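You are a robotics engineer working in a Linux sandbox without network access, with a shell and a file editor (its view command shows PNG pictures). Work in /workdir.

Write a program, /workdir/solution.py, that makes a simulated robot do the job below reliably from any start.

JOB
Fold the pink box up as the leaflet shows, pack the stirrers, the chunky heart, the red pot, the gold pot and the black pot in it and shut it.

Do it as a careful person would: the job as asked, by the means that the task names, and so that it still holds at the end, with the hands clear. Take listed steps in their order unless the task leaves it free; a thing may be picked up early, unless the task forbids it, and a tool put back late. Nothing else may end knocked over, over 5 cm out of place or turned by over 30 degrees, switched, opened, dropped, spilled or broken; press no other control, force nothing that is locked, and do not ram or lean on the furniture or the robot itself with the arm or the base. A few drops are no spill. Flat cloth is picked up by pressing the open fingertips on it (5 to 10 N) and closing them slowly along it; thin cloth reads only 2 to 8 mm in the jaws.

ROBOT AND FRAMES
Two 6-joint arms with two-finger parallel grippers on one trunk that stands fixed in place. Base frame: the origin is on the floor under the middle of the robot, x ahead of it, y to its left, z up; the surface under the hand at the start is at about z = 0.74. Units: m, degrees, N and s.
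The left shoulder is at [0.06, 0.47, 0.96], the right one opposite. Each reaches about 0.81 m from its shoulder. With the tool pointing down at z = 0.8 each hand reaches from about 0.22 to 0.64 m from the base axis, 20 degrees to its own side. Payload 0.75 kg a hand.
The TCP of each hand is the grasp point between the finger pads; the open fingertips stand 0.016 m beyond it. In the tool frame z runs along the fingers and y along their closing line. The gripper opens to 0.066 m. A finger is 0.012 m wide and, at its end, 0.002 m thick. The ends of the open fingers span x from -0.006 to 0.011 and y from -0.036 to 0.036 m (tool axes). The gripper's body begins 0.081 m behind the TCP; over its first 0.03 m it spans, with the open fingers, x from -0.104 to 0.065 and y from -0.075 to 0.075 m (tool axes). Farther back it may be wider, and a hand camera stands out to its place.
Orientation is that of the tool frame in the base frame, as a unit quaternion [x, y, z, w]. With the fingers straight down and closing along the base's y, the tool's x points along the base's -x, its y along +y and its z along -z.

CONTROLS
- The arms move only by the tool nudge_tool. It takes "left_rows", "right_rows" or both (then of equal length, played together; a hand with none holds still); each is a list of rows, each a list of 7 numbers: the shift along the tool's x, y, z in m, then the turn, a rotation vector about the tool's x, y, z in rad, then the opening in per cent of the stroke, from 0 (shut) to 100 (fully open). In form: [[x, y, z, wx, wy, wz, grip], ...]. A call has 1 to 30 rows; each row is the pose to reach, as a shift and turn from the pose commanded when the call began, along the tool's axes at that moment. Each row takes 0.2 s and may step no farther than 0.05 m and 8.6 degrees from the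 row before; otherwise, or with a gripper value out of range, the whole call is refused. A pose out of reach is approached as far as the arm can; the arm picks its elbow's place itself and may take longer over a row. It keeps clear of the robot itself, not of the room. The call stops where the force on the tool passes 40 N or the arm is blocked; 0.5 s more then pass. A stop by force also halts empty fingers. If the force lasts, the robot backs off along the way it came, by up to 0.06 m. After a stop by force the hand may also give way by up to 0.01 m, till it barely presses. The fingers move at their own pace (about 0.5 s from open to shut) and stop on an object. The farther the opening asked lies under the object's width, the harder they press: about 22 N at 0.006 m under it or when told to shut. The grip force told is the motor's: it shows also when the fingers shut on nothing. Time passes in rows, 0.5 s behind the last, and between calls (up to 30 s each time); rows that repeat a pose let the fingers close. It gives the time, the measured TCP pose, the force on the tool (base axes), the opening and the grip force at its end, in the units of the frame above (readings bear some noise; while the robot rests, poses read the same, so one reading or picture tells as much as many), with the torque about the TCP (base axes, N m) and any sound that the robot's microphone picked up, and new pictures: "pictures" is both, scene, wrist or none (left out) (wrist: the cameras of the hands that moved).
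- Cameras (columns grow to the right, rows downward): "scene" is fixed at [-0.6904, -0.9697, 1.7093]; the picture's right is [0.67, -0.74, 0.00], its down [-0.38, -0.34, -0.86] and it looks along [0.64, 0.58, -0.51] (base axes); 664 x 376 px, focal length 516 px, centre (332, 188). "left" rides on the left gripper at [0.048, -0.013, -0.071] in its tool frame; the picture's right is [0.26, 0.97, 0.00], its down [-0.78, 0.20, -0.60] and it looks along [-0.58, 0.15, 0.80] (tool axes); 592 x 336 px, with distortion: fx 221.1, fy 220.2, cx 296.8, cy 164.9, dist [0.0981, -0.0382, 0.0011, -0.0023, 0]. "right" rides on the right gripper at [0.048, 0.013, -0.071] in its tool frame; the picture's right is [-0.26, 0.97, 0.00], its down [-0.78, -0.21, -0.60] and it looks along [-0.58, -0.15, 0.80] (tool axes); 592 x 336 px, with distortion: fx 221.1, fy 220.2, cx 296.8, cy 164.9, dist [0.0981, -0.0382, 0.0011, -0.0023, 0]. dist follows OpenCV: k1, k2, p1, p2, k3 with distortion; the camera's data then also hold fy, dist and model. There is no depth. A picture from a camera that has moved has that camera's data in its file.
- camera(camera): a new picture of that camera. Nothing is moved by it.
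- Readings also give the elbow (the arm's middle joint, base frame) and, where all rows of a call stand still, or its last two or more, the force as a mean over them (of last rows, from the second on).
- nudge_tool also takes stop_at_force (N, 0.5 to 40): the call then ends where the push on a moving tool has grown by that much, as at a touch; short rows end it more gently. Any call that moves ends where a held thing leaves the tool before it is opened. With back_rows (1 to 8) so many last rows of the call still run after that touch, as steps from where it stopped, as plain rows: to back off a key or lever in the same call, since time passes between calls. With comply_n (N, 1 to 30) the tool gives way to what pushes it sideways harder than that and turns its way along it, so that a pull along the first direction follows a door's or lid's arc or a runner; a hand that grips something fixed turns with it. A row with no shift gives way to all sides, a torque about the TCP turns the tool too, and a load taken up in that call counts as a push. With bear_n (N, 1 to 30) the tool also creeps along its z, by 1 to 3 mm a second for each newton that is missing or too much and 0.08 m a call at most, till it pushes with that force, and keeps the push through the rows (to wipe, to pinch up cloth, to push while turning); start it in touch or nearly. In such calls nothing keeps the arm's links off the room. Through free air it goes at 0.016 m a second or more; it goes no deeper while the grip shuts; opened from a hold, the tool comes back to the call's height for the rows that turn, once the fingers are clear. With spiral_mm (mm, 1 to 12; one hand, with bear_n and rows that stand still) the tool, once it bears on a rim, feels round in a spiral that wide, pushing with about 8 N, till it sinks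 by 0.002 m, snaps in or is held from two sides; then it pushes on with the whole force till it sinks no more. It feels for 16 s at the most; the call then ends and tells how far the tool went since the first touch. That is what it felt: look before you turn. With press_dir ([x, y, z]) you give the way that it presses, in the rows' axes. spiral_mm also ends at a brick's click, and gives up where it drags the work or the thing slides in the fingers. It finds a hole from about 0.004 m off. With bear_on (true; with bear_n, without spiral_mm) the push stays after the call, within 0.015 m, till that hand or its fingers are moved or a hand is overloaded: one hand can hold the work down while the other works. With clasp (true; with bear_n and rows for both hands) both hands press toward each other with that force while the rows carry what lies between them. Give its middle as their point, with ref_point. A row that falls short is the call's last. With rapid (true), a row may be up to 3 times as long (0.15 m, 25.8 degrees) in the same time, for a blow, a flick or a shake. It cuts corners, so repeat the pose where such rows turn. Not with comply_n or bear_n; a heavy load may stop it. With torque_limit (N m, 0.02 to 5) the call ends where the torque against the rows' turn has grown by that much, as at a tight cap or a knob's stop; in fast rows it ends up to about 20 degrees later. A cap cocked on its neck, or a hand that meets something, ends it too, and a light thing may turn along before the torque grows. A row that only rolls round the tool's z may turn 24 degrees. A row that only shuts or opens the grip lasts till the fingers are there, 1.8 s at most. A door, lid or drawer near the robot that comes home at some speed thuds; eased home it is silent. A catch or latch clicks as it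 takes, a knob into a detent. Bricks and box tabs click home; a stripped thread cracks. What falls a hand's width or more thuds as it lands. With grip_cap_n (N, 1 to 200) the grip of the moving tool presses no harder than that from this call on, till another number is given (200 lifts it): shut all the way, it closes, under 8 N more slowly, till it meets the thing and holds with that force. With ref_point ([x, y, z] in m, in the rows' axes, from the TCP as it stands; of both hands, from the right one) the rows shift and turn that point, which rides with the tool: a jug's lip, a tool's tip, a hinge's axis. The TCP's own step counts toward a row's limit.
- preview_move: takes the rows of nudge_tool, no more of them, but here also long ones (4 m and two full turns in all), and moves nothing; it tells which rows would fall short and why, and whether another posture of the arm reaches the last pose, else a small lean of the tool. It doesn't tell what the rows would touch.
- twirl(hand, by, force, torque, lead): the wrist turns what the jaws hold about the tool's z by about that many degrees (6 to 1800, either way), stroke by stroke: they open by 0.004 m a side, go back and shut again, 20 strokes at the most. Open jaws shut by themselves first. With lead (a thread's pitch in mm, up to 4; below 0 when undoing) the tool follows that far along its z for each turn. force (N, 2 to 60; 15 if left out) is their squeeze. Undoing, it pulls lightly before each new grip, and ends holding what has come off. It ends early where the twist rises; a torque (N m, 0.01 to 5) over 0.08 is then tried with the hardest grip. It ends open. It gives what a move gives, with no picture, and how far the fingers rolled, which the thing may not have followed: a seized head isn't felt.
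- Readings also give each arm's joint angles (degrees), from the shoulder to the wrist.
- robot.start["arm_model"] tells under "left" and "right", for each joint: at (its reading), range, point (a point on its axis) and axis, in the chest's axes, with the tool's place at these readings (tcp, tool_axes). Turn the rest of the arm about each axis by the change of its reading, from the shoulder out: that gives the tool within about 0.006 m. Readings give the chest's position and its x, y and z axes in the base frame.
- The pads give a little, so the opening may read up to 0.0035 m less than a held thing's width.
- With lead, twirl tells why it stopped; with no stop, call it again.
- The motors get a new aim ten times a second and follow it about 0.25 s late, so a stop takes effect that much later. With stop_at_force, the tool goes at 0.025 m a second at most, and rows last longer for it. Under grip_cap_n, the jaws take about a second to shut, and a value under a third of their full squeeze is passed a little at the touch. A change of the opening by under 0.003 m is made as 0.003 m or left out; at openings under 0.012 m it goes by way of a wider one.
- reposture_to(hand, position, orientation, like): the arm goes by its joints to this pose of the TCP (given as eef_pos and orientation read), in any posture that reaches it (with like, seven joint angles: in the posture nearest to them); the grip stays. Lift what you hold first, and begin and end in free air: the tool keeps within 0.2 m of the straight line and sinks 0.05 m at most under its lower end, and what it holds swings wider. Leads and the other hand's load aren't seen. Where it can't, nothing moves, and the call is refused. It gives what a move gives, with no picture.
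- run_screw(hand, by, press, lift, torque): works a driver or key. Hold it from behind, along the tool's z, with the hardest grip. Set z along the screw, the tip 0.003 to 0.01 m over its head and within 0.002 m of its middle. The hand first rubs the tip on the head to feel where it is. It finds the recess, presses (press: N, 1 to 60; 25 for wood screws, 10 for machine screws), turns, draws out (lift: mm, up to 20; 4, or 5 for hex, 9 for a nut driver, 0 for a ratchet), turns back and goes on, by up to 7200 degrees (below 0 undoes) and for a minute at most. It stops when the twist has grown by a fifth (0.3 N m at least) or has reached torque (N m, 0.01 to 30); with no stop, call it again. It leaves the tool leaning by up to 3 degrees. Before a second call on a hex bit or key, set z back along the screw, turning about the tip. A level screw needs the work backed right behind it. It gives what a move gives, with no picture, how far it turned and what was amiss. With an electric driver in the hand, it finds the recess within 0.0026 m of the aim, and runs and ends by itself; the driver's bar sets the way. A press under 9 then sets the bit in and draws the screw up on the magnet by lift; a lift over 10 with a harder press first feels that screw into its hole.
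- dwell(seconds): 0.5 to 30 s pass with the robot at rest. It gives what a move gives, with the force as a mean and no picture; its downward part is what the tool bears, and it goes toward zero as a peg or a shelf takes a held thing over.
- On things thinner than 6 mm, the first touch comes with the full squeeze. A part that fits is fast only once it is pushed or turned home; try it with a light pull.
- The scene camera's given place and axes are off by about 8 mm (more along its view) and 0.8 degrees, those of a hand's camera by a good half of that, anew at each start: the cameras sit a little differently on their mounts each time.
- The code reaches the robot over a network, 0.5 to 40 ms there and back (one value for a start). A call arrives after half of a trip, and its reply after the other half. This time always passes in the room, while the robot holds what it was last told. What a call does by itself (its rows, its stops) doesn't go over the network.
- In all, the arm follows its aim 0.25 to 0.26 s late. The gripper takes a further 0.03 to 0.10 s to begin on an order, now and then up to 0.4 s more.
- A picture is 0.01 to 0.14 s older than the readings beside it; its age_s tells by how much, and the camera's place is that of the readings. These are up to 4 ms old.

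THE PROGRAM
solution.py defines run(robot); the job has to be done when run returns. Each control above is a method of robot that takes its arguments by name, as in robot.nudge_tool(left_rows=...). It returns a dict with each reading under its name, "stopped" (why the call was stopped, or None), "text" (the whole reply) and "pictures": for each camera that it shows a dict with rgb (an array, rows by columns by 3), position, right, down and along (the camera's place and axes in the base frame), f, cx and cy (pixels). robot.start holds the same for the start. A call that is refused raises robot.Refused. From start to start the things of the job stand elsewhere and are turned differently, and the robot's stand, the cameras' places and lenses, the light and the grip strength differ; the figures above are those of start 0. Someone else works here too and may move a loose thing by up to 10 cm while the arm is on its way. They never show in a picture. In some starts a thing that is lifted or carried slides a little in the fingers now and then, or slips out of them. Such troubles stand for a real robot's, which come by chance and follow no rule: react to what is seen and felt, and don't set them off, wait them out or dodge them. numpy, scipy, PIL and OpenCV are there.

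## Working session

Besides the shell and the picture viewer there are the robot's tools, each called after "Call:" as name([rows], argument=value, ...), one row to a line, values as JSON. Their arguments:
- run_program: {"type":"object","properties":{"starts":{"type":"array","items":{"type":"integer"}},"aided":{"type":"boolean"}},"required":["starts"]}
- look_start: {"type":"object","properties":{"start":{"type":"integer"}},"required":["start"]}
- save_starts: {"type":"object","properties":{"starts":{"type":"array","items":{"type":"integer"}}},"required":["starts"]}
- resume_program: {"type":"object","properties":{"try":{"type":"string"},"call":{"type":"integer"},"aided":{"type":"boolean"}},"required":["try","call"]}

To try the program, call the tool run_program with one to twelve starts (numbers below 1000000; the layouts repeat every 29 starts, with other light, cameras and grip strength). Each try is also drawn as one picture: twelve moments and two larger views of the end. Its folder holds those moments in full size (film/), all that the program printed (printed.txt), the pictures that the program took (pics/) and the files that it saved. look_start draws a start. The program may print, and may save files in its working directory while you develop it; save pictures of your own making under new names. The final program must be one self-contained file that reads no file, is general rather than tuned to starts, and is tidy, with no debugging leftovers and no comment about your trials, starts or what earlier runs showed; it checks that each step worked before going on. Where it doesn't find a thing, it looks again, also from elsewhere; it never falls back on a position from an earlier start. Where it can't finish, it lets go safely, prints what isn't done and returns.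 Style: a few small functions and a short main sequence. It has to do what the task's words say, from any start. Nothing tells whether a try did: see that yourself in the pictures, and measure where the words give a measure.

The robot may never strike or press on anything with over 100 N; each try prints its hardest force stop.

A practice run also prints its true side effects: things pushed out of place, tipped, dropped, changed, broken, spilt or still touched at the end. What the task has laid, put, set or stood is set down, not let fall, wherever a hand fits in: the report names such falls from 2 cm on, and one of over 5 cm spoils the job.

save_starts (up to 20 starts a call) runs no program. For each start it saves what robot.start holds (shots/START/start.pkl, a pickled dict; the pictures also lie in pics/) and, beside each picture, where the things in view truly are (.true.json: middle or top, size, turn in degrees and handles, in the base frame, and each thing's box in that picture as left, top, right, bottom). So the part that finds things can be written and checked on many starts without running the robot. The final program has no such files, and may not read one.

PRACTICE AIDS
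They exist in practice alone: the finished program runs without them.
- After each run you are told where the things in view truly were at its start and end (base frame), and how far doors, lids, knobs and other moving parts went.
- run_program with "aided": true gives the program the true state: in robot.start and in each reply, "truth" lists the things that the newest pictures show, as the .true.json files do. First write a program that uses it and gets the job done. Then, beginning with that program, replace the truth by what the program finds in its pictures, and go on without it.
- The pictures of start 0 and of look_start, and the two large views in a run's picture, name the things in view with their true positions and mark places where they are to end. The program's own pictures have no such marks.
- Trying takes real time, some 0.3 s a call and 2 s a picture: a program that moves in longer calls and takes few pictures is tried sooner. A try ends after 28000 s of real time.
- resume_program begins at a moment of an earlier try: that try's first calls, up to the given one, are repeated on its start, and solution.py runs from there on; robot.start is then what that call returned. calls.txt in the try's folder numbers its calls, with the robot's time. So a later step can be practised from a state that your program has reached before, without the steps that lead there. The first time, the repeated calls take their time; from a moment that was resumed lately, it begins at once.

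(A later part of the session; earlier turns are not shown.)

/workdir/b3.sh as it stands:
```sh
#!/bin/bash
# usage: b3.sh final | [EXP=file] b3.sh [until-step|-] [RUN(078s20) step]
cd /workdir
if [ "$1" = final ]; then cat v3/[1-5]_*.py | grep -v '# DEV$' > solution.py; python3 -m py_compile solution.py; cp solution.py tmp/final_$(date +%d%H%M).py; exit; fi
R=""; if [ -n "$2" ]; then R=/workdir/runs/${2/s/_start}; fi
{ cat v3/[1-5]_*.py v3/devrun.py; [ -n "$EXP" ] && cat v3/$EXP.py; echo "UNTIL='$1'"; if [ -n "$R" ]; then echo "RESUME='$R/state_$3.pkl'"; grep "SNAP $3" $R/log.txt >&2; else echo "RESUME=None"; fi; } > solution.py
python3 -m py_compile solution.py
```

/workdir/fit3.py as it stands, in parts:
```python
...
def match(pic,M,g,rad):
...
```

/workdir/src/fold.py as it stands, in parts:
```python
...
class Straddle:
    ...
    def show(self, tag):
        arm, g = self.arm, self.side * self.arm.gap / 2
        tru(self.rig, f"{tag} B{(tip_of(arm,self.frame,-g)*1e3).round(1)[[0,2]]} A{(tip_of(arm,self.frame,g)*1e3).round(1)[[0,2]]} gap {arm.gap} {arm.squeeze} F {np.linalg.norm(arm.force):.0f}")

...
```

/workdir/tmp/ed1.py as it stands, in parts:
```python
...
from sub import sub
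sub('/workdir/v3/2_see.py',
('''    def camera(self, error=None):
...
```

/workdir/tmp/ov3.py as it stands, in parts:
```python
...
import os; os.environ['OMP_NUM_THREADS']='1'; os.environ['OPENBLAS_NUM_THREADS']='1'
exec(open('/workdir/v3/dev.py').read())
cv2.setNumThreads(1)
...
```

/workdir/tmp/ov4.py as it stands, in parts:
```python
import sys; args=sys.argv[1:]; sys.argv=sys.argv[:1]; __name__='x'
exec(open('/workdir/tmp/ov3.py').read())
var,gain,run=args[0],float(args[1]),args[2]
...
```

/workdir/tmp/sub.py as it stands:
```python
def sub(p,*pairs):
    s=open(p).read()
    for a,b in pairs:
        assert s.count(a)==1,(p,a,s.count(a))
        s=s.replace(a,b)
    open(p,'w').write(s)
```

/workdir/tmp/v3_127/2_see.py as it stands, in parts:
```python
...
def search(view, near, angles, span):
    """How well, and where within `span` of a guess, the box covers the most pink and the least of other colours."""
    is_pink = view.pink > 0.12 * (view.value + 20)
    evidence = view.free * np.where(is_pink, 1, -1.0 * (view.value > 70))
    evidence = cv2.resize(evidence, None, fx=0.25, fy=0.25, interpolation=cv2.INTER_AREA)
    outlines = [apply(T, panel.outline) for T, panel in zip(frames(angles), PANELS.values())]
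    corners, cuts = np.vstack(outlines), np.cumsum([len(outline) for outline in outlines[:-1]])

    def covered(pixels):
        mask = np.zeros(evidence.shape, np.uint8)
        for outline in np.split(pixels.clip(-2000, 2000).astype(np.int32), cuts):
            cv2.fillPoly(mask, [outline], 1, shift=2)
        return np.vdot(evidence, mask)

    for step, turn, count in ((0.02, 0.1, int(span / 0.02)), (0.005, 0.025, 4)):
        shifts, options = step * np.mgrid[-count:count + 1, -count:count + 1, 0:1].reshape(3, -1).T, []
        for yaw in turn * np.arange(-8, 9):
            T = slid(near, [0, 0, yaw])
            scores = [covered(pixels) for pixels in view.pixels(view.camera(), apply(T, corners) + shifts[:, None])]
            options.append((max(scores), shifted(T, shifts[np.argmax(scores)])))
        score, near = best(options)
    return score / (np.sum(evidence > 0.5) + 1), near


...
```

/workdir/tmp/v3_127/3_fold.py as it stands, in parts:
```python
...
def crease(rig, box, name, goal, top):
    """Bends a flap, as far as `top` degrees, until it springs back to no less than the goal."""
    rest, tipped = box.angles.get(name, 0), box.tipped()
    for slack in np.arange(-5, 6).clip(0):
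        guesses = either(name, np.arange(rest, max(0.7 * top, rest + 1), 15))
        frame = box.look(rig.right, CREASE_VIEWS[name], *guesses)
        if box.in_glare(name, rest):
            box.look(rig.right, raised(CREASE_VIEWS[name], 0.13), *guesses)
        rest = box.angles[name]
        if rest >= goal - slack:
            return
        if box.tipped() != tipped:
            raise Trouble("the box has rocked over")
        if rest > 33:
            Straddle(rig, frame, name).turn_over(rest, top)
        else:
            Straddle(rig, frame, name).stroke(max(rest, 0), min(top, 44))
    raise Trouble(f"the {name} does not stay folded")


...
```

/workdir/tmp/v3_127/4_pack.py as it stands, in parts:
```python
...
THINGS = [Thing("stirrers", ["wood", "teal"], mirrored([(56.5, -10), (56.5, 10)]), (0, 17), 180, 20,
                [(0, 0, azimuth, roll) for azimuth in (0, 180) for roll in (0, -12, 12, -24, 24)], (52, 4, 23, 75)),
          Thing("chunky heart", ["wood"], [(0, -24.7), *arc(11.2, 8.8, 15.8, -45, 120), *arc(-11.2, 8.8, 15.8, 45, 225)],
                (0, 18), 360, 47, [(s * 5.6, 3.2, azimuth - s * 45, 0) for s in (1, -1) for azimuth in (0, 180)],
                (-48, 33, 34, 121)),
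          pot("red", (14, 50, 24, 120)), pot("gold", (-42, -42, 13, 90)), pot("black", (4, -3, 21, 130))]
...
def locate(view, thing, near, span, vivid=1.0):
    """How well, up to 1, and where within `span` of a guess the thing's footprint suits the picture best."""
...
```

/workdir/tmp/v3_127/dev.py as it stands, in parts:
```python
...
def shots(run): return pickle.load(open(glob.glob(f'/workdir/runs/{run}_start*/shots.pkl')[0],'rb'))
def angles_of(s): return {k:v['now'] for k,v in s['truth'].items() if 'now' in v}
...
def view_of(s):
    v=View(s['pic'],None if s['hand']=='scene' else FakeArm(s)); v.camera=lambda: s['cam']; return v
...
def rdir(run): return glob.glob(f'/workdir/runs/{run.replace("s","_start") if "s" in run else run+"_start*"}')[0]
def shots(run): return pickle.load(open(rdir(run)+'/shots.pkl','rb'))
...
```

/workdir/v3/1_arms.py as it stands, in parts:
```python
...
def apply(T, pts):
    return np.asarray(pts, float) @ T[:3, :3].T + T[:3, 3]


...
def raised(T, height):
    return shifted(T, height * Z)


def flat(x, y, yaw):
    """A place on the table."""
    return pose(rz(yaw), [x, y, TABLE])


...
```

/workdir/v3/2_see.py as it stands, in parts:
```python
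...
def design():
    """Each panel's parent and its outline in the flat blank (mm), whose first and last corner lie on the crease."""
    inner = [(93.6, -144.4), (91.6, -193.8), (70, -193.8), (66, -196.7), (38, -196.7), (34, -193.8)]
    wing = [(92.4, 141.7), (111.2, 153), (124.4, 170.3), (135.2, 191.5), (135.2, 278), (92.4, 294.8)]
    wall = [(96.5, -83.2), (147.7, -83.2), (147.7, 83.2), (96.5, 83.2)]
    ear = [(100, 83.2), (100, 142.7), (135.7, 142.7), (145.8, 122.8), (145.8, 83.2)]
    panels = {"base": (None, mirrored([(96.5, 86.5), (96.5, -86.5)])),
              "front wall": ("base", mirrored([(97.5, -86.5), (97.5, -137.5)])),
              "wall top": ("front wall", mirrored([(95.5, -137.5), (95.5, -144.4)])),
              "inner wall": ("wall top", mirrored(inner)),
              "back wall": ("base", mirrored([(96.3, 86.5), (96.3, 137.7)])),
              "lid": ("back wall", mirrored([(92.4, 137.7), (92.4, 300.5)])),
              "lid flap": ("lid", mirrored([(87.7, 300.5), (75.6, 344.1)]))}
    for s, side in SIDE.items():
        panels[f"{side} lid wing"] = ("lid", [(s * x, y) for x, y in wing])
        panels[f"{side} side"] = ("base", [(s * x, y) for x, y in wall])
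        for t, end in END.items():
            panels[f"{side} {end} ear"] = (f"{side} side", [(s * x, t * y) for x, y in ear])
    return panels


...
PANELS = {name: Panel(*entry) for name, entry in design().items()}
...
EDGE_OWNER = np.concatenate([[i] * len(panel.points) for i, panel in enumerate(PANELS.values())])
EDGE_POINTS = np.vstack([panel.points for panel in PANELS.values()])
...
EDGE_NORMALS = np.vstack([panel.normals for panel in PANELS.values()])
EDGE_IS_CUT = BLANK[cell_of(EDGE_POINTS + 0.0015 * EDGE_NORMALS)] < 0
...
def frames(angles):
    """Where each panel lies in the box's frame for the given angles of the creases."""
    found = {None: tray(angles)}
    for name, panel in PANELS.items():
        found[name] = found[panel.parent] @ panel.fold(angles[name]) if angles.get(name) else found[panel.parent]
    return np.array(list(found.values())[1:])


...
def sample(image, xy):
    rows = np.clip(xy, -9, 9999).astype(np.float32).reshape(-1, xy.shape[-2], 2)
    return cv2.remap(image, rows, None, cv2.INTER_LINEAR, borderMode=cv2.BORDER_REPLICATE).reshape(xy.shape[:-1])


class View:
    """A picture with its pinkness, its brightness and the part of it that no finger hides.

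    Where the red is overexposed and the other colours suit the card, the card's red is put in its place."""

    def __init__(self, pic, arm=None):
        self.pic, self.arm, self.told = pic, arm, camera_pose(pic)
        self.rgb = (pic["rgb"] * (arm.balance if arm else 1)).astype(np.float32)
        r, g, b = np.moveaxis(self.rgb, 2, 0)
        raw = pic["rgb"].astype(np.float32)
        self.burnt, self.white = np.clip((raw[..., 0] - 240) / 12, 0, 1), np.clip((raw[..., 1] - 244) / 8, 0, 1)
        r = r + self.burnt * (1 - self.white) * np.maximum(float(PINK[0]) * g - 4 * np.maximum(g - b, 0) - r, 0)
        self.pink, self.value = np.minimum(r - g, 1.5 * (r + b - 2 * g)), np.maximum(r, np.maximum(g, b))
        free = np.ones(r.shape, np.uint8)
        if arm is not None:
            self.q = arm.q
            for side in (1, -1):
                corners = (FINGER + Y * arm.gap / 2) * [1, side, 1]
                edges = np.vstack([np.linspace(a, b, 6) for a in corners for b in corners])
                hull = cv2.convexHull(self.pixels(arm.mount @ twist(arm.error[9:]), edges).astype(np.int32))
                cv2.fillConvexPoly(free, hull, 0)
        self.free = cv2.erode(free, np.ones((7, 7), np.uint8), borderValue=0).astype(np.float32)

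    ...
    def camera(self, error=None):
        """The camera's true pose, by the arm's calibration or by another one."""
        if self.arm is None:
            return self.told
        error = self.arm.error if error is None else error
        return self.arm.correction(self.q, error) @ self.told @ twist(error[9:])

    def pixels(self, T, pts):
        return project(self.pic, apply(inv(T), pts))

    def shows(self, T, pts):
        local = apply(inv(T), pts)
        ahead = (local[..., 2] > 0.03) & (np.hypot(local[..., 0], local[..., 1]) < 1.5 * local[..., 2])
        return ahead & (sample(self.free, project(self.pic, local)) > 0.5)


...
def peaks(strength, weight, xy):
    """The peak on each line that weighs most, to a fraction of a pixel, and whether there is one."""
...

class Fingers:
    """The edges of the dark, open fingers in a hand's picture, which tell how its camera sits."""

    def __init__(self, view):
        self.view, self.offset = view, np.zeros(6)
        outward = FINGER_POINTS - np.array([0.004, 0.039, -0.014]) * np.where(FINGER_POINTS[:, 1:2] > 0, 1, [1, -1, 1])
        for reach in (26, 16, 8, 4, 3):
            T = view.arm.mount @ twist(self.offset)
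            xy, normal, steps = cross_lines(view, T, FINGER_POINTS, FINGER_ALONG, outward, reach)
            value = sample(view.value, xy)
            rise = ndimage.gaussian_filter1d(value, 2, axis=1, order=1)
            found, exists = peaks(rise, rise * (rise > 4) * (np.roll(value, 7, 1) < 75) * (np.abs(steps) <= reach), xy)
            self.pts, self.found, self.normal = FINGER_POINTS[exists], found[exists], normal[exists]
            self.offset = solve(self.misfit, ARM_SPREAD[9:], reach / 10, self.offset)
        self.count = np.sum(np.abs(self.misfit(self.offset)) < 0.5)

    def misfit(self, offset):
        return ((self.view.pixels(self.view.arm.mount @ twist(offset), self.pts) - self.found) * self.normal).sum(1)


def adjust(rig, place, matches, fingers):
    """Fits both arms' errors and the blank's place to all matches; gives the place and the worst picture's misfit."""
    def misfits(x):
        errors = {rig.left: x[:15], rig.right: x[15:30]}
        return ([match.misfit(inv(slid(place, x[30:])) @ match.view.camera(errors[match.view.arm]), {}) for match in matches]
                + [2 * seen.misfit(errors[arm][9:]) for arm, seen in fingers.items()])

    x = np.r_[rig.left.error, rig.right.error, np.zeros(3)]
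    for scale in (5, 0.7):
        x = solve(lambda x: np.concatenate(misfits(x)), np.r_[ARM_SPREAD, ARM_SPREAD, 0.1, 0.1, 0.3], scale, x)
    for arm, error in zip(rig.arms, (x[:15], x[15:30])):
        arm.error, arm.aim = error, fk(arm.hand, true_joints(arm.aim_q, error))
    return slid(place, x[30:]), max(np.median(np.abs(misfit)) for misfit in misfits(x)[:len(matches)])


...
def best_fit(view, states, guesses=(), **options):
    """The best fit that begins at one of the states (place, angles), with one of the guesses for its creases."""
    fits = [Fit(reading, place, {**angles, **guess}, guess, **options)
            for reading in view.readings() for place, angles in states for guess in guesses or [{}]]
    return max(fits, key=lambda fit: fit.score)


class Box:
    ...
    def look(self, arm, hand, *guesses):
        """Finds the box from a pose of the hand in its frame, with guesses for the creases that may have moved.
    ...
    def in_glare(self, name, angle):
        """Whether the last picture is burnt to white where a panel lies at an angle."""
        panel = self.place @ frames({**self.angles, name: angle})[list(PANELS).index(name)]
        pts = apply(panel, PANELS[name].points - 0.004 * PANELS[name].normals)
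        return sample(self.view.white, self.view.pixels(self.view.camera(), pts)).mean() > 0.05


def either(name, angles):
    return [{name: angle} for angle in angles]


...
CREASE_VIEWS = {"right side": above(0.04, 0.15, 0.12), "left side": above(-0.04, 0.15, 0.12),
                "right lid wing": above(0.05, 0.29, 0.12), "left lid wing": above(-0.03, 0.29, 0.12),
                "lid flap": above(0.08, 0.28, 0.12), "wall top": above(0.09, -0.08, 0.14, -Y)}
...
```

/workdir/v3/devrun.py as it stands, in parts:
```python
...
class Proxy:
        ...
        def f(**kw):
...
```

View /workdir/tmp/m.png

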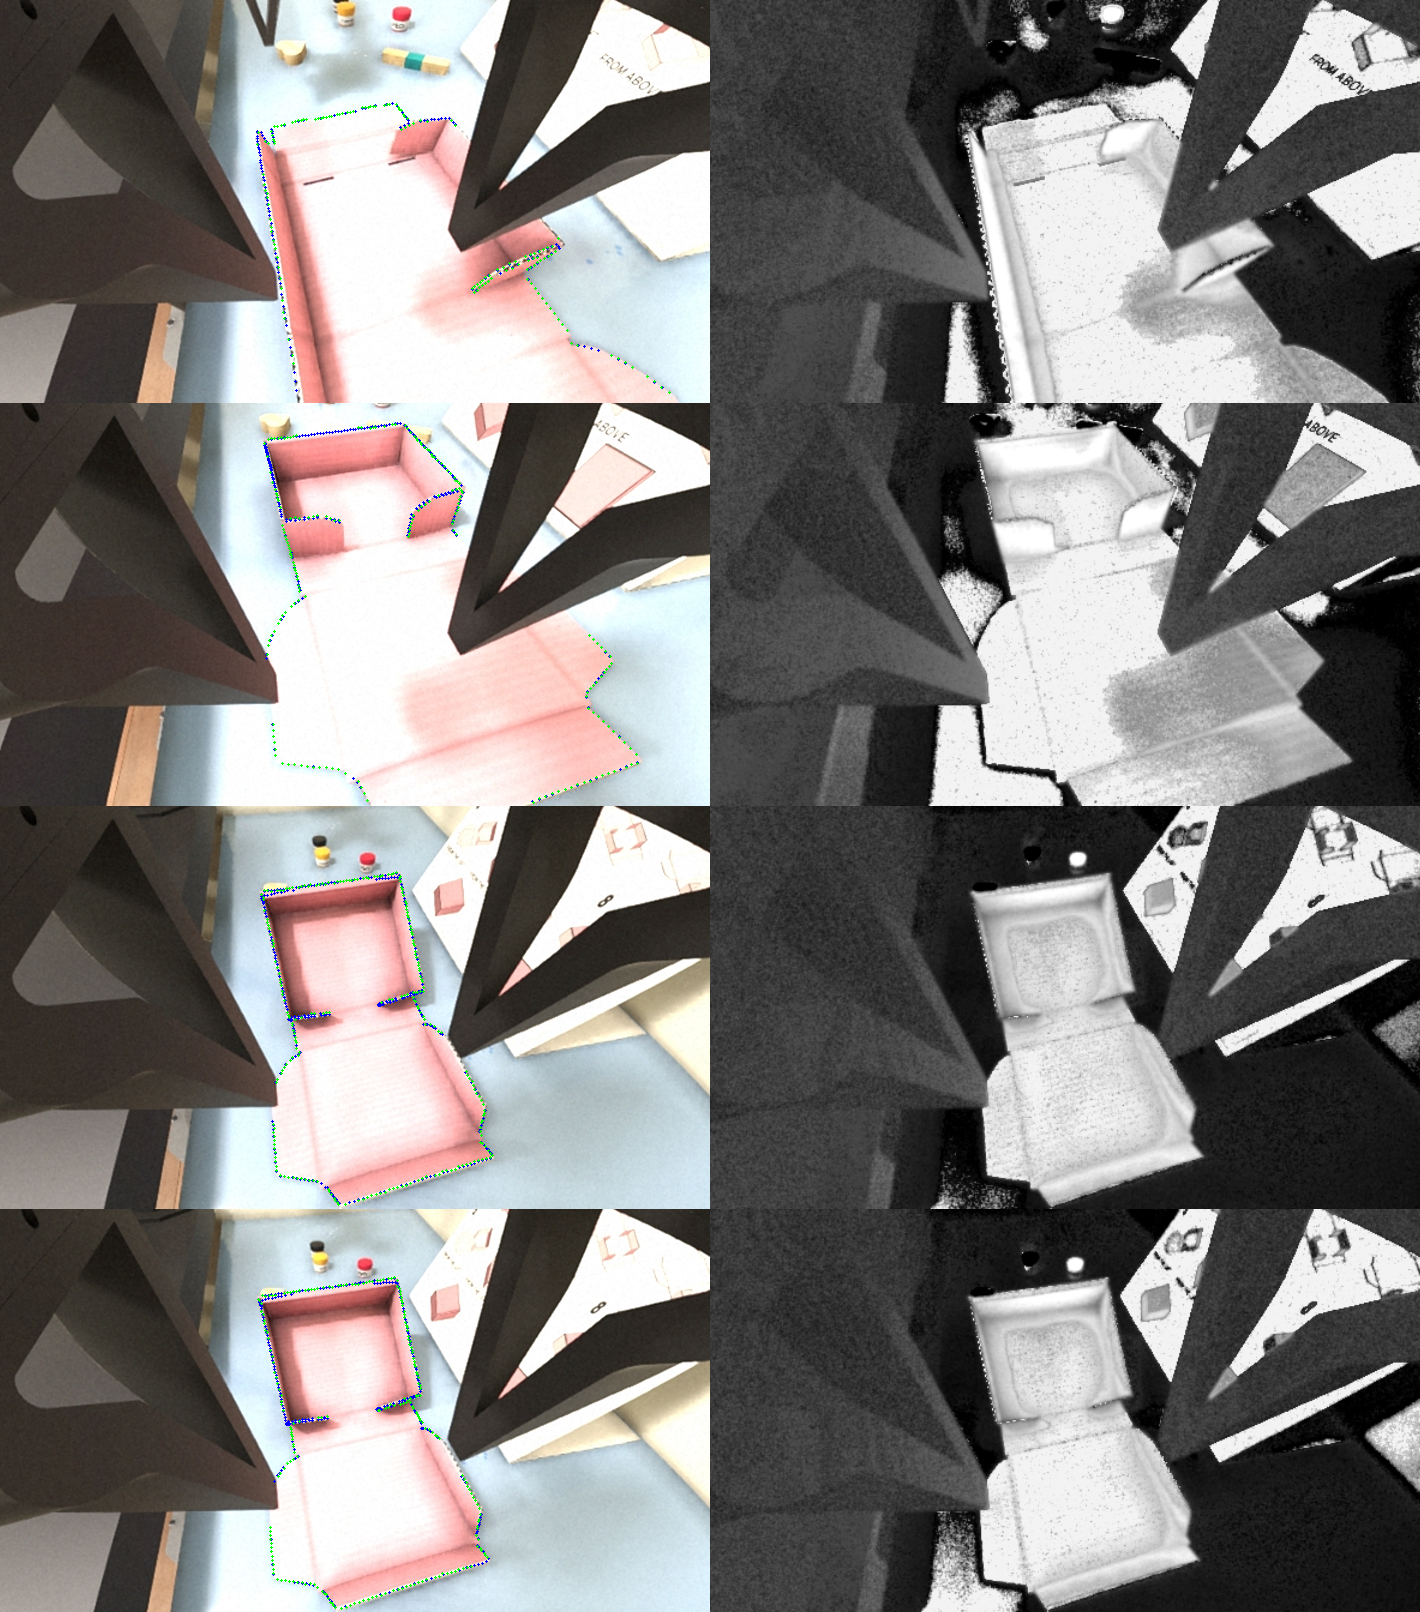

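```bash
cd /workdir && cp tmp/v3_127/1_arms.py tmp/v3_127/2_see.py v3/ && cat > tmp/ed2.py <<'E'
import sys; sys.path.insert(0,'/workdir/tmp')
from sub import sub
sub('/workdir/v3/2_see.py',
('''    Where the red is overexposed and the other colours suit the card, the card's red is put in its place."""
''','''    Where the red is overexposed and the other colours may be the card's, the card's red is put in its place."""
'''),
('''        r = r + self.burnt * (1 - self.white) * np.maximum(''','''        b = np.where(raw[..., 2] > 250, np.maximum(b, g), b)
        r = r + self.burnt * np.maximum('''),
('''    evidence = view.free * np.where(is_pink, 1, -1.0 * (view.value > 70))
''','''    evidence = view.free * (1 - view.white) * np.where(is_pink, 1, -1.0 * (view.value > 70))
'''))
E
python3 tmp/ed2.py; diff -r tmp/v3_127 v3 | grep -v devrun | head -30
cat > tmp/ov5.py <<'E'
import sys; args=sys.argv[1:]; sys.argv=sys.argv[:1]; __name__='x'
exec(open('/workdir/tmp/ov3.py').read())
gain=float(args[0])
for run in args[1:]:
    res={}
    for i,s in enumerate(shots(run)):
        if s['tag']!='box' or not s['guesses'] or len(s['guesses'][0])!=1: continue
        name=list(s['guesses'][0])[0]
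        if name not in CREASE_VIEWS or name not in angles_of(s) or s['hand']!='right': continue
        s=dict(s); s['pic']=dict(s['pic']); s['pic']['rgb']=np.clip(s['pic']['rgb']*gain,0,255).astype(np.uint8)
        if s.get('balance') is None: s['balance']=np.ones(3)
        v=view_of(s); g=either(name,np.arange(0,106,15)); f=best_fit(v,[(s['place'],s['angles'])],g)
        k=list(PANELS).index(name); own=(f.match.owner==k)|(f.match.owner==k+1)*(name=='wall top')
        res.setdefault(name,[]).append(f"{i}{'^' if s['cam'][2,3]>1.0 else ''}:{own.sum()}/{angles_of(s)[name]:.0f}{f.angles[name]-angles_of(s)[name]:+.0f}")
    print(run,gain)
    for k,v in res.items(): print('  ',k,*v)
E
(python3 tmp/ov5.py 1 130s319001 102s170 126s208 > tmp/o1.txt 2>&1 & python3 tmp/ov5.py 1.35 102s170 126s208 126s209 > tmp/o2.txt 2>&1; wait); cat tmp/o1.txt tmp/o2.txt
```

```text
diff -r tmp/v3_127/2_see.py v3/2_see.py
163c163
<     Where the red is overexposed and the other colours suit the card, the card's red is put in its place."""
---
>     Where the red is overexposed and the other colours may be the card's, the card's red is put in its place."""
171c171,172
<         r = r + self.burnt * (1 - self.white) * np.maximum(float(PINK[0]) * g - 4 * np.maximum(g - b, 0) - r, 0)
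---
>         b = np.where(raw[..., 2] > 250, np.maximum(b, g), b)
>         r = r + self.burnt * np.maximum(float(PINK[0]) * g - 4 * np.maximum(g - b, 0) - r, 0)
280c281
<     evidence = view.free * np.where(is_pink, 1, -1.0 * (view.value > 70))
---
>     evidence = view.free * (1 - view.white) * np.where(is_pink, 1, -1.0 * (view.value > 70))
54c54
<     SHOTS.append(dict(tag=tag, n=rig.robot.n, pic=v.pic, cam=v.camera(), truth=dict(TRUTH), box=true_box(rig), tools=[(a.tool(), a.gap) for a in rig.arms], hand=v.arm.hand if v.arm else "scene", **more))
---
>     SHOTS.append(dict(tag=tag, n=rig.robot.n, pic=v.pic, cam=v.camera(), truth=dict(TRUTH), box=true_box(rig), tools=[(a.tool(), a.gap) for a in rig.arms], hand=v.arm.hand if v.arm else "scene", balance=v.arm.balance if v.arm else None, **more))
130s319001 1.0
   left side 0:32/0+1 1^:30/0+2 2:32/15+0 3^:33/15-1 4:34/35+1 5^:30/35-0 6:32/62-0 7^:31/62-1 8:33/81-1 18:33/80-0 19^:33/80-1 20:33/82-0
   right side 11:0/0+0 12:0/29+0 13:17/53-1 14:12/79-1 15^:17/79-1
   wall top 31:24/-0+1 32:22/11+2
   lid flap 40:17/-0-0 41^:23/-0-1 42:31/30+1 43^:26/30+1 65:30/30+0 66:33/44+1 67:35/63+0 82:34/62+0
   left lid wing 48:29/0+1 49^:37/0+5 50:29/6-1 51^:37/6+0 52:28/28+2 53^:39/28+2 54:31/40+2 55^:37/40+1 56:36/80+0 57^:29/80-1 58:34/90+0 70^:8/90+3 74:32/90+0 75^:24/90-1 85^:6/90+3
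   right lid wing 61:20/0+2 62^:32/0-1 63:22/0+2 64^:32/0+8 71^:26/0-0 78:21/0+2 79^:31/0+7 80:18/1+4 81^:28/1+15 86^:26/1-0
102s170 1.0
   right side 0:1/0+2 1:8/25+1 2:19/48+0 3:31/73+0
   left side 6:26/0+0 7:23/4-0 8:26/26+0 9:29/40+0 10:31/68-0 11:34/84-0
   wall top 20:29/-0+1 21:8/9-2 22:29/15+0
   lid flap 30:28/-0-0 31:40/27+0 49:34/27-0 50:42/38+0 51:55/59+0
   left lid wing 36:28/0-1 37:29/0-1 38:29/3-1 39:23/28+4 40:27/28+3 41:30/42+1 42:34/87+0
   right lid wing 45:19/0-1 46:22/29-0 47:25/47+0 48:33/88+1
126s208 1.0
   right side 0:0/0+1 1:0/9+1 2:0/29-0 3:0/45-0 4:14/66-0 15:5/65-1 16:28/76-0
   left side 7:21/0+0 8:23/8+1 9:30/30-0 10:32/37-0 11:32/66-1 12:36/84-1
   wall top 27:26/-0+1 28:26/11+1
   lid flap 36:35/-0+0 37:46/28-0 55:43/28+0 56:54/52+0
   left lid wing 42:30/0-0 43:30/11+0 44:29/37+1 45:35/86+0 46:34/95+0 59^:11/95+1
   right lid wing 49:24/0-0 50:24/6-1 51:22/30+1 52:22/38+1 53:34/80+1 54:26/92+1 60^:20/92+0
102s170 1.35
   right side 0:1/0-0 1:1/25+75 2:19/48+9 3:31/73+4
   left side 6:16/0+0 7:21/4-1 8:23/26+3 9:18/40+3 10:5/68+37 11:1/84+21
   wall top 20:24/-0+4 21:15/9+5 22:27/15+1
   lid flap 30:29/-0-1 31:24/27-1 49:19/27-0 50:27/38+1 51:48/59-0
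   left lid wing 36:15/0+0 37:15/0+2 38:11/3+2 39:11/28+1 40:15/28-2 41:23/42+2 42:17/87+2
   right lid wing 45:5/0+97 46:10/29+68 47:52/47+56 48:31/88+2
126s208 1.35
   right side 0:0/0+1 1:0/9+1 2:0/29-0 3:0/45-0 4:14/66-0 15:5/65-1 16:28/76-0
   left side 7:21/0+0 8:23/8+1 9:30/30-0 10:32/37-0 11:32/66-1 12:35/84-1
   wall top 27:27/-0+1 28:26/11+1
   lid flap 36:35/-0+1 37:46/28+0 55:43/28-0 56:54/52+0
   left lid wing 42:30/0-0 43:30/11+1 44:29/37+2 45:35/86+0 46:35/95+0 59^:11/95+1
   right lid wing 49:24/0-0 50:24/6-1 51:22/30+1 52:22/38+1 53:32/80+1 54:26/92+1 60^:20/92+0
126s209 1.35
   right side 0:0/0+1 1:0/20+1 2:3/34-0 3:12/61-1 4:22/75-1
   left side 7:23/0+0 8:29/25+0 9:36/45-0 10:32/79-1 11:35/84-1
   wall top 22:28/-0+1 23:28/12+1
   lid flap 31:38/-0-0 32:45/29-0 47:43/29+0 48:53/35+0 49:53/60-0
   left lid wing 37:29/0-0 38:30/11-1 39:28/36+1 40:35/88-0 52^:8/88+1
   right lid wing 43:26/0+1 44:23/29+1 45:22/47+1 46:31/91+1 53^:19/91-0
```

```bash
cd /workdir && cat > tmp/ed3.py <<'E'
import sys; sys.path.insert(0,'/workdir/tmp')
from sub import sub
sub('/workdir/v3/2_see.py',
('''        """Whether the last picture is burnt to white where a panel lies at an angle."""
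        panel = self.place @ frames({**self.angles, name: angle})[list(PANELS).index(name)]
        pts = apply(panel, PANELS[name].points - 0.004 * PANELS[name].normals)
        return sample(self.view.white, self.view.pixels(self.view.camera(), pts)).mean() > 0.05
''','''        """Whether the last picture is burnt to white beside a panel at an angle, so that its edge would not show."""
        index = list(PANELS).index(name)
        beside = (EDGE_POINTS + 0.001 * EDGE_NORMALS)[EDGE_IS_CUT & (EDGE_OWNER == index)]
        pts = apply(self.frame @ frames({**self.angles, name: angle})[index], beside)
        return sample(self.view.white, self.view.pixels(self.view.camera(), pts)).mean() > 0.2
'''))
E
sed -i 's/res.setdefault(name,\[\]).append(f"{i}/beside=(EDGE_POINTS+0.001*EDGE_NORMALS)[EDGE_IS_CUT\&(EDGE_OWNER==k)]; pts=apply(f.frame@frames({**f.angles,name:angles_of(s)[name]})[k],beside); w=sample(v.white,v.pixels(v.camera(),pts)).mean(); pts=apply(f.place@frames({**f.angles,name:angles_of(s)[name]})[k],beside); w2=sample(v.white,v.pixels(v.camera(),pts)).mean()\n        res.setdefault(name,[]).append(f"[{w:.2f},{w2:.2f}]{i}/' tmp/ov5.py
(python3 tmp/ov5.py 1 130s319001 102s170 > tmp/o1.txt 2>&1 & (python3 tmp/ov5.py 1.15 102s170; python3 tmp/ov5.py 1.35 102s170; python3 tmp/ov5.py 1.07 130s319001) > tmp/o2.txt 2>&1; wait); cat tmp/o1.txt tmp/o2.txt
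```

```text
Traceback (most recent call last):
  File "/workdir/tmp/ov5.py", line 14, in <module>
    beside=(EDGE_POINTS+0.001*EDGE_NORMALS)[EDGE_IS_CUT&(EDGE_OWNER==k)]; pts=apply(f.frame@frames({**f.angles,name:angles_of(s)[name]})[k],beside); w=sample(v.white,v.pixels(v.camera(),pts)).mean(); pts=apply(f.place@frames({**f.angles,name:angles_of(s)[name]})[k],beside); w2=sample(v.white,v.pixels(v.camera(),pts)).mean()
                                                                                                                                                       ~~~~~~^^^^^^^^^^^^^^^^^^^^^^^^^^^^^^^^^^
  File "2_see", line 156, in sample
ValueError: cannot reshape array of size 0 into shape (0,2)
Traceback (most recent call last):
  File "/workdir/tmp/ov5.py", line 14, in <module>
    beside=(EDGE_POINTS+0.001*EDGE_NORMALS)[EDGE_IS_CUT&(EDGE_OWNER==k)]; pts=apply(f.frame@frames({**f.angles,name:angles_of(s)[name]})[k],beside); w=sample(v.white,v.pixels(v.camera(),pts)).mean(); pts=apply(f.place@frames({**f.angles,name:angles_of(s)[name]})[k],beside); w2=sample(v.white,v.pixels(v.camera(),pts)).mean()
                                                                                                                                                       ~~~~~~^^^^^^^^^^^^^^^^^^^^^^^^^^^^^^^^^^
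  File "2_see", line 156, in sample
ValueError: cannot reshape array of size 0 into shape (0,2)
Traceback (most recent call last):
  File "/workdir/tmp/ov5.py", line 14, in <module>
    beside=(EDGE_POINTS+0.001*EDGE_NORMALS)[EDGE_IS_CUT&(EDGE_OWNER==k)]; pts=apply(f.frame@frames({**f.angles,name:angles_of(s)[name]})[k],beside); w=sample(v.white,v.pixels(v.camera(),pts)).mean(); pts=apply(f.place@frames({**f.angles,name:angles_of(s)[name]})[k],beside); w2=sample(v.white,v.pixels(v.camera(),pts)).mean()
                                                                                                                                                       ~~~~~~^^^^^^^^^^^^^^^^^^^^^^^^^^^^^^^^^^
  File "2_see", line 156, in sample
ValueError: cannot reshape array of size 0 into shape (0,2)
Traceback (most recent call last):
  File "/workdir/tmp/ov5.py", line 14, in <module>
    beside=(EDGE_POINTS+0.001*EDGE_NORMALS)[EDGE_IS_CUT&(EDGE_OWNER==k)]; pts=apply(f.frame@frames({**f.angles,name:angles_of(s)[name]})[k],beside); w=sample(v.white,v.pixels(v.camera(),pts)).mean(); pts=apply(f.place@frames({**f.angles,name:angles_of(s)[name]})[k],beside); w2=sample(v.white,v.pixels(v.camera(),pts)).mean()
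                                                                                                                                                       ~~~~~~^^^^^^^^^^^^^^^^^^^^^^^^^^^^^^^^^^
  File "2_see", line 156, in sample
ValueError: cannot reshape array of size 0 into shape (0,2)
```

```bash
cd /workdir && cat > tmp/ed3.py <<'E'
import sys; sys.path.insert(0,'/workdir/tmp')
from sub import sub
sub('/workdir/v3/3_fold.py',
('''        if box.in_glare(name, rest):
            box.look(rig.right, raised(CREASE_VIEWS[name], 0.13), *guesses)
''','''        if box.in_glare(name, rest):
            seen = box.angles[name]
            box.look(rig.right, raised(CREASE_VIEWS[name], 0.13), *guesses)
            box.angles[name] = min(seen, box.angles[name])
'''))
E
python3 tmp/ed3.py; cat > tmp/ov6.py <<'E'
exec(open('/workdir/v3/dev.py').read())
src=open('/workdir/v3/2_see.py').read(); a=src.index('class Fingers'); b=src.index('def adjust')
exec(src[a:b].replace('class Fingers','class F2').replace('(np.roll(value, 7, 1) < 75)','(np.roll(value, 7, 1) < np.maximum(75, 0.5 * np.roll(value, -7, 1)))'))
for run in ('130s319001','102s170','126s208','126s211'):
    S=shots(run)
    for i in range(0,60,7):
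        s=S[i]
        if s.get('balance') is None: s['balance']=np.ones(3)
        v=view_of(s); A,B=Fingers(v),F2(v)
        print(run,i,s['hand'],A.count,B.count,(A.offset*([57.3]*3+[1e3]*3)).round(1),(B.offset*([57.3]*3+[1e3]*3)).round(1))
E
python3 tmp/ov6.py
```

```text
130s319001 0 right 43 92 [-0.2 -0.1  0.  -0.6 -7.6  6.8] [-0.5 -0.2  0.1  2.2 -3.5 -2.8]
130s319001 7 right 43 90 [-0.3  0.  -0.  -1.  -7.2  5.3] [-0.5 -0.2  0.2  1.9 -3.3 -3.9]
130s319001 14 right 43 82 [-0.2 -0.1 -0.1 -0.8 -6.7  6.5] [-0.4 -0.3  0.   2.  -3.  -2.7]
130s319001 21 right 41 96 [-0.2 -0.1 -0.1 -0.7 -7.2  6.4] [-0.5 -0.1  0.   1.9 -3.4 -3. ]
130s319001 28 right 44 82 [-0.3 -0.   0.  -0.9 -7.1  6.4] [-0.4 -0.2  0.1  1.9 -3.1 -3. ]
130s319001 35 right 50 95 [-0.4  0.4 -0.5 -1.2 -5.   4.6] [-0.5 -0.2  0.1  2.1 -3.1 -2.6]
130s319001 42 right 44 91 [-0.3  0.4 -0.5 -1.5 -4.9  3.4] [-0.4 -0.3  0.1  2.1 -3.  -3.7]
130s319001 49 right 45 90 [-0.2 -0.1 -0.1 -0.3 -4.4  3.9] [-0.5 -0.4  0.1  2.4 -3.3 -2.8]
130s319001 56 right 37 94 [-0.1 -0.1 -0.  -0.8 -6.6  6.3] [-0.5 -0.1  0.2  1.8 -3.  -2.8]
102s170 0 right 69 82 [0.2 0.1 0.1 0.4 0.1 0.5] [0.2 0.1 0.1 0.4 0.2 0.5]
102s170 7 right 84 98 [ 0.1  0.   0.2  0.2 -0.   0.4] [0.2 0.1 0.1 0.1 0.  0.4]
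102s170 14 right 47 55 [ 0.1 -0.   0.1  0.6  0.1  0.6] [ 0.1 -0.   0.1  0.5  0.1  0.7]
102s170 21 right 80 94 [ 0.3 -0.  -0.   0.2  0.4 -0.3] [ 0.3 -0.  -0.   0.3  0.4 -0.3]
102s170 28 right 97 97 [ 0.3 -0.   0.1  0.3  0.4 -0.2] [ 0.3 -0.   0.1  0.3  0.4 -0.2]
102s170 35 right 67 70 [-0.   0.1  0.1  0.6  0.2 -0.2] [-0.   0.   0.1  0.6  0.2 -0.2]
102s170 42 right 86 97 [ 0.2 -0.  -0.   0.3  0.4  0.1] [ 0.2 -0.  -0.   0.2  0.5  0.1]
102s170 49 right 81 82 [0.2 0.1 0.1 0.6 0.1 0.7] [0.2 0.1 0.1 0.6 0.1 0.7]
102s170 56 left 95 95 [ 0.2  0.1 -0.1 -0.3  0.1 -0.3] [ 0.2  0.1 -0.1 -0.3  0.1 -0.3]
126s208 0 right 98 98 [0.3 0.  0.1 0.  0.5 0.5] [0.3 0.  0.1 0.  0.5 0.5]
126s208 7 right 98 98 [ 0.3  0.   0.   0.1  0.7 -0.4] [ 0.3  0.   0.   0.1  0.7 -0.4]
126s208 14 right 96 96 [ 0.3 -0.   0.  -0.1  0.7 -0.1] [ 0.3 -0.   0.  -0.1  0.7 -0.1]
126s208 21 right 89 89 [ 0.3 -0.1  0.   0.4  0.8 -0.4] [ 0.3 -0.1  0.   0.4  0.8 -0.4]
126s208 28 right 94 94 [0.3 0.1 0.1 0.2 0.8 0.3] [0.3 0.1 0.1 0.2 0.8 0.3]
126s208 35 right 85 85 [ 0.2 -0.   0.1  0.4  0.6  0.4] [ 0.2 -0.   0.1  0.4  0.6  0.4]
126s208 42 right 95 95 [ 0.2  0.  -0.1  0.1  0.8 -0.5] [ 0.2  0.  -0.1  0.1  0.8 -0.5]
126s208 49 right 98 98 [ 0.3 -0.  -0.  -0.1  1.  -0.2] [ 0.3 -0.  -0.  -0.1  1.  -0.2]
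126s208 56 right 97 97 [ 0.3  0.1  0.1 -0.   0.6  0.5] [ 0.3  0.1  0.1 -0.   0.6  0.5]
126s211 0 right 98 98 [ 0.1 -0.  -0.  -0.1 -0.2 -0.3] [ 0.1 -0.  -0.  -0.1 -0.2 -0.3]
126s211 7 right 98 98 [ 0.2  0.1 -0.1 -0.   0.4 -1. ] [ 0.2  0.1 -0.1 -0.   0.4 -1. ]
126s211 14 right 98 98 [ 0.1  0.1 -0.  -0.1  0.3 -0.7] [ 0.1  0.1 -0.  -0.1  0.3 -0.7]
126s211 21 right 88 88 [-0.  -0.1  0.1  0.3  0.3 -0.4] [-0.  -0.1  0.1  0.3  0.3 -0.4]
126s211 28 right 96 96 [ 0.2  0.1 -0.  -0.2  0.   0. ] [ 0.2  0.1 -0.  -0.2  0.   0. ]
126s211 35 right 91 91 [ 0.1 -0.   0.   0.1  0.3 -0.5] [ 0.1 -0.   0.   0.1  0.3 -0.5]
126s211 42 right 95 95 [ 0.1  0.  -0.  -0.   0.1 -0.6] [ 0.1  0.  -0.  -0.   0.1 -0.6]
126s211 49 right 97 97 [ 0.2  0.1 -0.   0.4  0.4 -0.4] [ 0.2  0.1 -0.   0.4  0.4 -0.4]
126s211 56 right 83 83 [ 0.1 -0.1 -0.1  0.7  0.2 -0.8] [ 0.1 -0.1 -0.1  0.7  0.2 -0.8]
```

```bash
cd /workdir && cat > tmp/ed4.py <<'E'
import sys; sys.path.insert(0,'/workdir/tmp')
from sub import sub
sub('/workdir/v3/2_see.py',
('''            found, exists = peaks(rise, rise * (rise > 4) * (np.roll(value, 7, 1) < 75) * (np.abs(steps) <= reach), xy)
''','''            dark = np.roll(value, 7, 1) < np.maximum(75, 0.5 * np.roll(value, -7, 1))
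            found, exists = peaks(rise, rise * (rise > 4) * dark * (np.abs(steps) <= reach), xy)
'''))
E
python3 tmp/ed4.py; cat > tmp/ov7.py <<'E'
import os; os.environ['OMP_NUM_THREADS']='1'; os.environ['OPENBLAS_NUM_THREADS']='1'
exec(open('/workdir/v3/dev.py').read()); cv2.setNumThreads(1)
def table(im):
    R,G,B=np.moveaxis(im.astype(float),2,0); blue=(B-R>12)&(B>60)&(G>R); return np.median(B[blue])
def bright(s,gain):
    s=dict(s); s['pic']=dict(s['pic']); s['pic']['rgb']=np.clip(s['pic']['rgb']*gain,0,255).astype(np.uint8)
    if s.get('balance') is None: s['balance']=np.ones(3)
    return s
if __name__=='__main__':
  for run in sys.argv[2:]:
    S=shots(run); base=table(np.array(Image.open(rdir(run)+'/pics/000_left.png').convert('RGB')))
    for level in map(float,sys.argv[1].split(',')):
        gain=level/base if level else 1; res={}
        for i,s in enumerate(S):
            if not s['tag'].startswith('thing'): continue
            th=next(t for t in THINGS if t.name==s['tag'][6:]); tr=s['truth'].get(th.name)
            if not tr: continue
            v=view_of(bright(s,gain)); c=np.array(tr['centre'])
            if not v.shows(v.camera(),c[None])[0]: continue
            near=flat(c[0]+0.01,c[1]-0.01,0)
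            sc,T=locate(v,th,near,0.18 if s['cam'][2,3]>0.98 else 0.03)
            e=np.linalg.norm(T[:2,3]-c[:2])*1e3
            res.setdefault(th.name[:4],[]).append(f"{sc*100:.0f}"+(f"!{i}" if e>12 else ""))
        print(run,int(base),level,'|'.join(k+' '+' '.join(v) for k,v in res.items()),flush=True)
E
(python3 tmp/ov7.py 0,200,240 126s208 126s209 126s210 > tmp/o1.txt 2>&1 & python3 tmp/ov7.py 0,200,240 126s211 126s212 126s213 > tmp/o2.txt 2>&1; wait); cat tmp/o1.txt tmp/o2.txt
```

```text
126s208 136 0.0 stir 72 81 72 67 78|gold 59 88 89 94 95 86|chun 92 93 94 91|red  92 94 95 91|blac 81 85 83 86
126s208 136 200.0 stir 72 82 72 67 80|gold 59 88 90 94 95 89|chun 92 93 95 91|red  92 94 94 90|blac 81 84 82 86
126s208 136 240.0 stir 71 79 72 60 76|gold 60 88 92 94 95 90|chun 52 70 93 76|red  92 94 94 92|blac 84 84 82 85
126s209 147 0.0 stir 81 80 81 66 76|gold 90 82 93 94 80|chun 91 94 90 89|red  91 94 94 89|blac 78 88 85 81
126s209 147 200.0 stir 80 80 81 66 77|gold 92 84 94 95 85|chun 89 94 90 89|red  92 94 94 90|blac 78 88 85 80
126s209 147 240.0 stir 81 81 80 66 72|gold 93 88 94 95 89|chun 64 94 90 76|red  91 94 94 92|blac 78 87 84 80
126s210 142 0.0 stir 83 81 76 66 76|chun 91 88 72 88|red  91 69 66 91|gold 89 95 96 84|blac 83 88 88 81
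126s210 142 200.0 stir 83 82 76 66 77|chun 91 88 72 88|red  91 69 67 91|gold 91 94 96 87|blac 83 87 88 80
126s210 142 240.0 stir 85 82 78 67 78|chun 91 88 72 43|red  91 48 54 92|gold 93 95 95 90|blac 83 88 88 80
126s211 175 0.0 stir 82 80 68 80 67 60 79|chun 92 95 82 93|red  92 94 94 91|gold 89 76 72 86|blac 81 91 91 88
126s211 175 200.0 stir 83 80 68 82 67 61 80|chun 92 95 82 93|red  92 94 94 91|gold 90 88 86 87|blac 81 91 90 88
126s211 175 240.0 stir 78 82 67 79 65 32 78|chun 89 88 82 39|red  92 94 94 92|gold 91 93 92 89|blac 81 91 90 87
126s212 144 0.0 stir 78 84 76 80 75 65 78|chun 54 92 90 93 81 90|red  94 95 95 89|gold 90 42 40 84|blac 72 81 77 82
126s212 144 200.0 stir 80 84 76 80 75 65 80|chun 54 91 90 92 80 90|red  94 95 95 88|gold 92 66 48 88|blac 71 80 76 81
126s212 144 240.0 stir 74 85 76 81 76 65 77|chun 54 88 87 89 33 76|red  93 95 95 91|gold 93 87 86 90|blac 71 80 76 81
126s213 137 0.0 stir 68 77 74 63 78|chun 93 91 93 88 90|red  91 94 95 87|gold 86 91 92 84|blac 81 94 95 85
126s213 137 200.0 stir 69 77 74 63 78|chun 93 91 94 88 90|red  92 94 95 86|gold 86 92 92 86|blac 81 94 95 85
126s213 137 240.0 stir 65 78 74 63 80|chun 86 86 93 88 82|red  92 94 95 88|gold 89 93 92 89|blac 81 94 95 84
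```

```bash
cd /workdir && ./b3.sh - && echo built
```

```text
built
```

Call:
run_program(starts=[319001], aided=true)

```text
start 319001: the program ran to its end; ended at 1242 s after 638 calls; force stops 0; side effects: none; picture: runs/131_start319001/film.png
truly, at the start (base frame, m): pink box middle [0.335, -0.096, 0.741], turned -162.0 degrees; stirrers middle [0.511, 0.105, 0.748], turned -38.0 degrees; pink box inside top [0.336, -0.098, 0.743], turned -162.0 degrees; chunky heart middle [0.314, 0.184, 0.749], turned 116.0 degrees; red pot middle [0.533, 0.252, 0.755], turned -40.0 degrees; gold pot middle [0.433, 0.301, 0.755], turned 124.0 degrees; black pot middle [0.435, 0.368, 0.755], turned -47.0 degrees; pink box front wall middle [0.301, 0.011, 0.741], turned to -0.0 degrees (shut 90.0, open 0.0); pink box left side middle [0.452, -0.058, 0.741], turned to 0.0 degrees (shut 90.0, open 0.0); pink box wall top middle [0.292, 0.038, 0.741], turned to -0.0 degrees (shut 90.0, open 0.0); pink box left front ear middle [0.417, 0.049, 0.741], turned to -0.0 degrees (shut 90.0, open 0.0); pink box inner wall middle [0.283, 0.065, 0.741], turned to -0.0 degrees (shut 90.0, open 0.0); pink box back wall middle [0.37, -0.203, 0.741], turned to -0.0 degrees (shut 90.0, open 0.0); pink box right side middle [0.219, -0.134, 0.741], turned to 0.0 degrees (shut 90.0, open 0.0); pink box left back ear middle [0.486, -0.165, 0.741], turned to 0.0 degrees (shut 90.0, open 0.0); pink box right back ear middle [0.254, -0.24, 0.741], turned to 0.0 degrees (shut 90.0, open 0.0)
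truly, at the end (base frame, m): pink box middle [0.376, -0.068, 0.741], turned -180.0 degrees; stirrers middle [0.511, 0.105, 0.748], turned -38.0 degrees; pink box inside top [0.376, -0.069, 0.743], turned -180.0 degrees; chunky heart middle [0.314, 0.184, 0.749], turned 116.0 degrees; red pot middle [0.533, 0.252, 0.755], turned -40.0 degrees; gold pot middle [0.433, 0.301, 0.755], turned 124.0 degrees; black pot middle [0.435, 0.368, 0.755], turned -47.0 degrees; pink box lid flap middle [0.377, -0.332, 0.882], turned to 54.6 degrees (shut 90.0, open 0.0); pink box right lid wing middle [0.267, -0.262, 0.826], turned to 27.5 degrees (shut 90.0, open 0.0); pink box lid middle [0.377, -0.264, 0.816], turned to -1.6 degrees (shut 90.0, open 0.0); pink box left lid wing middle [0.468, -0.255, 0.834], turned to 90.4 degrees (shut 90.0, open 0.0); pink box back wall middle [0.376, -0.175, 0.756], turned to 35.2 degrees (shut 90.0, open 0.0); pink box right back ear middle [0.308, -0.153, 0.767], turned to 85.4 degrees (shut 90.0, open 0.0); pink box left back ear middle [0.445, -0.153, 0.767], turned to 85.5 degrees (shut 90.0, open 0.0); pink box wall top middle [0.376, 0.016, 0.792], turned to 91.0 degrees (shut 90.0, open 0.0); pink box right front ear middle [0.308, 0.016, 0.767], turned to 89.6 degrees (shut 90.0, open 0.0)
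truly, parts that move: pink box front wall turns from 90 (shut) to 0 (open) degrees: -0 at the start, -0.7 to 91.1 on the way, 89.4 at the end; pink box left side turns from 90 (shut) to 0 (open) degrees: 0 at the start, 0 to 139.3 on the way, 89.3 at the end; pink box wall top turns from 90 (shut) to 0 (open) degrees: -0 at the start, -0.4 to 91.5 on the way, 91 at the end; pink box left front ear turns from 90 (shut) to 0 (open) degrees: -0 at the start, -10.6 to 147.6 on the way, 89.6 at the end; pink box inner wall turns from 90 (shut) to 0 (open) degrees: -0 at the start, -0.7 to 110.2 on the way, 88.2 at the end; pink box back wall turns from 90 (shut) to 0 (open) degrees: -0 at the start, -0.6 to 90.5 on the way, 35.2 at the end; pink box right side turns from 90 (shut) to 0 (open) degrees: 0 at the start, 0 to 132.4 on the way, 89.4 at the end; pink box left back ear turns from 90 (shut) to 0 (open) degrees: 0 at the start, -10.6 to 146.4 on the way, 85.5 at the end
folded")
<run_path>.Trouble: the right lid wing has not stayed folded
```

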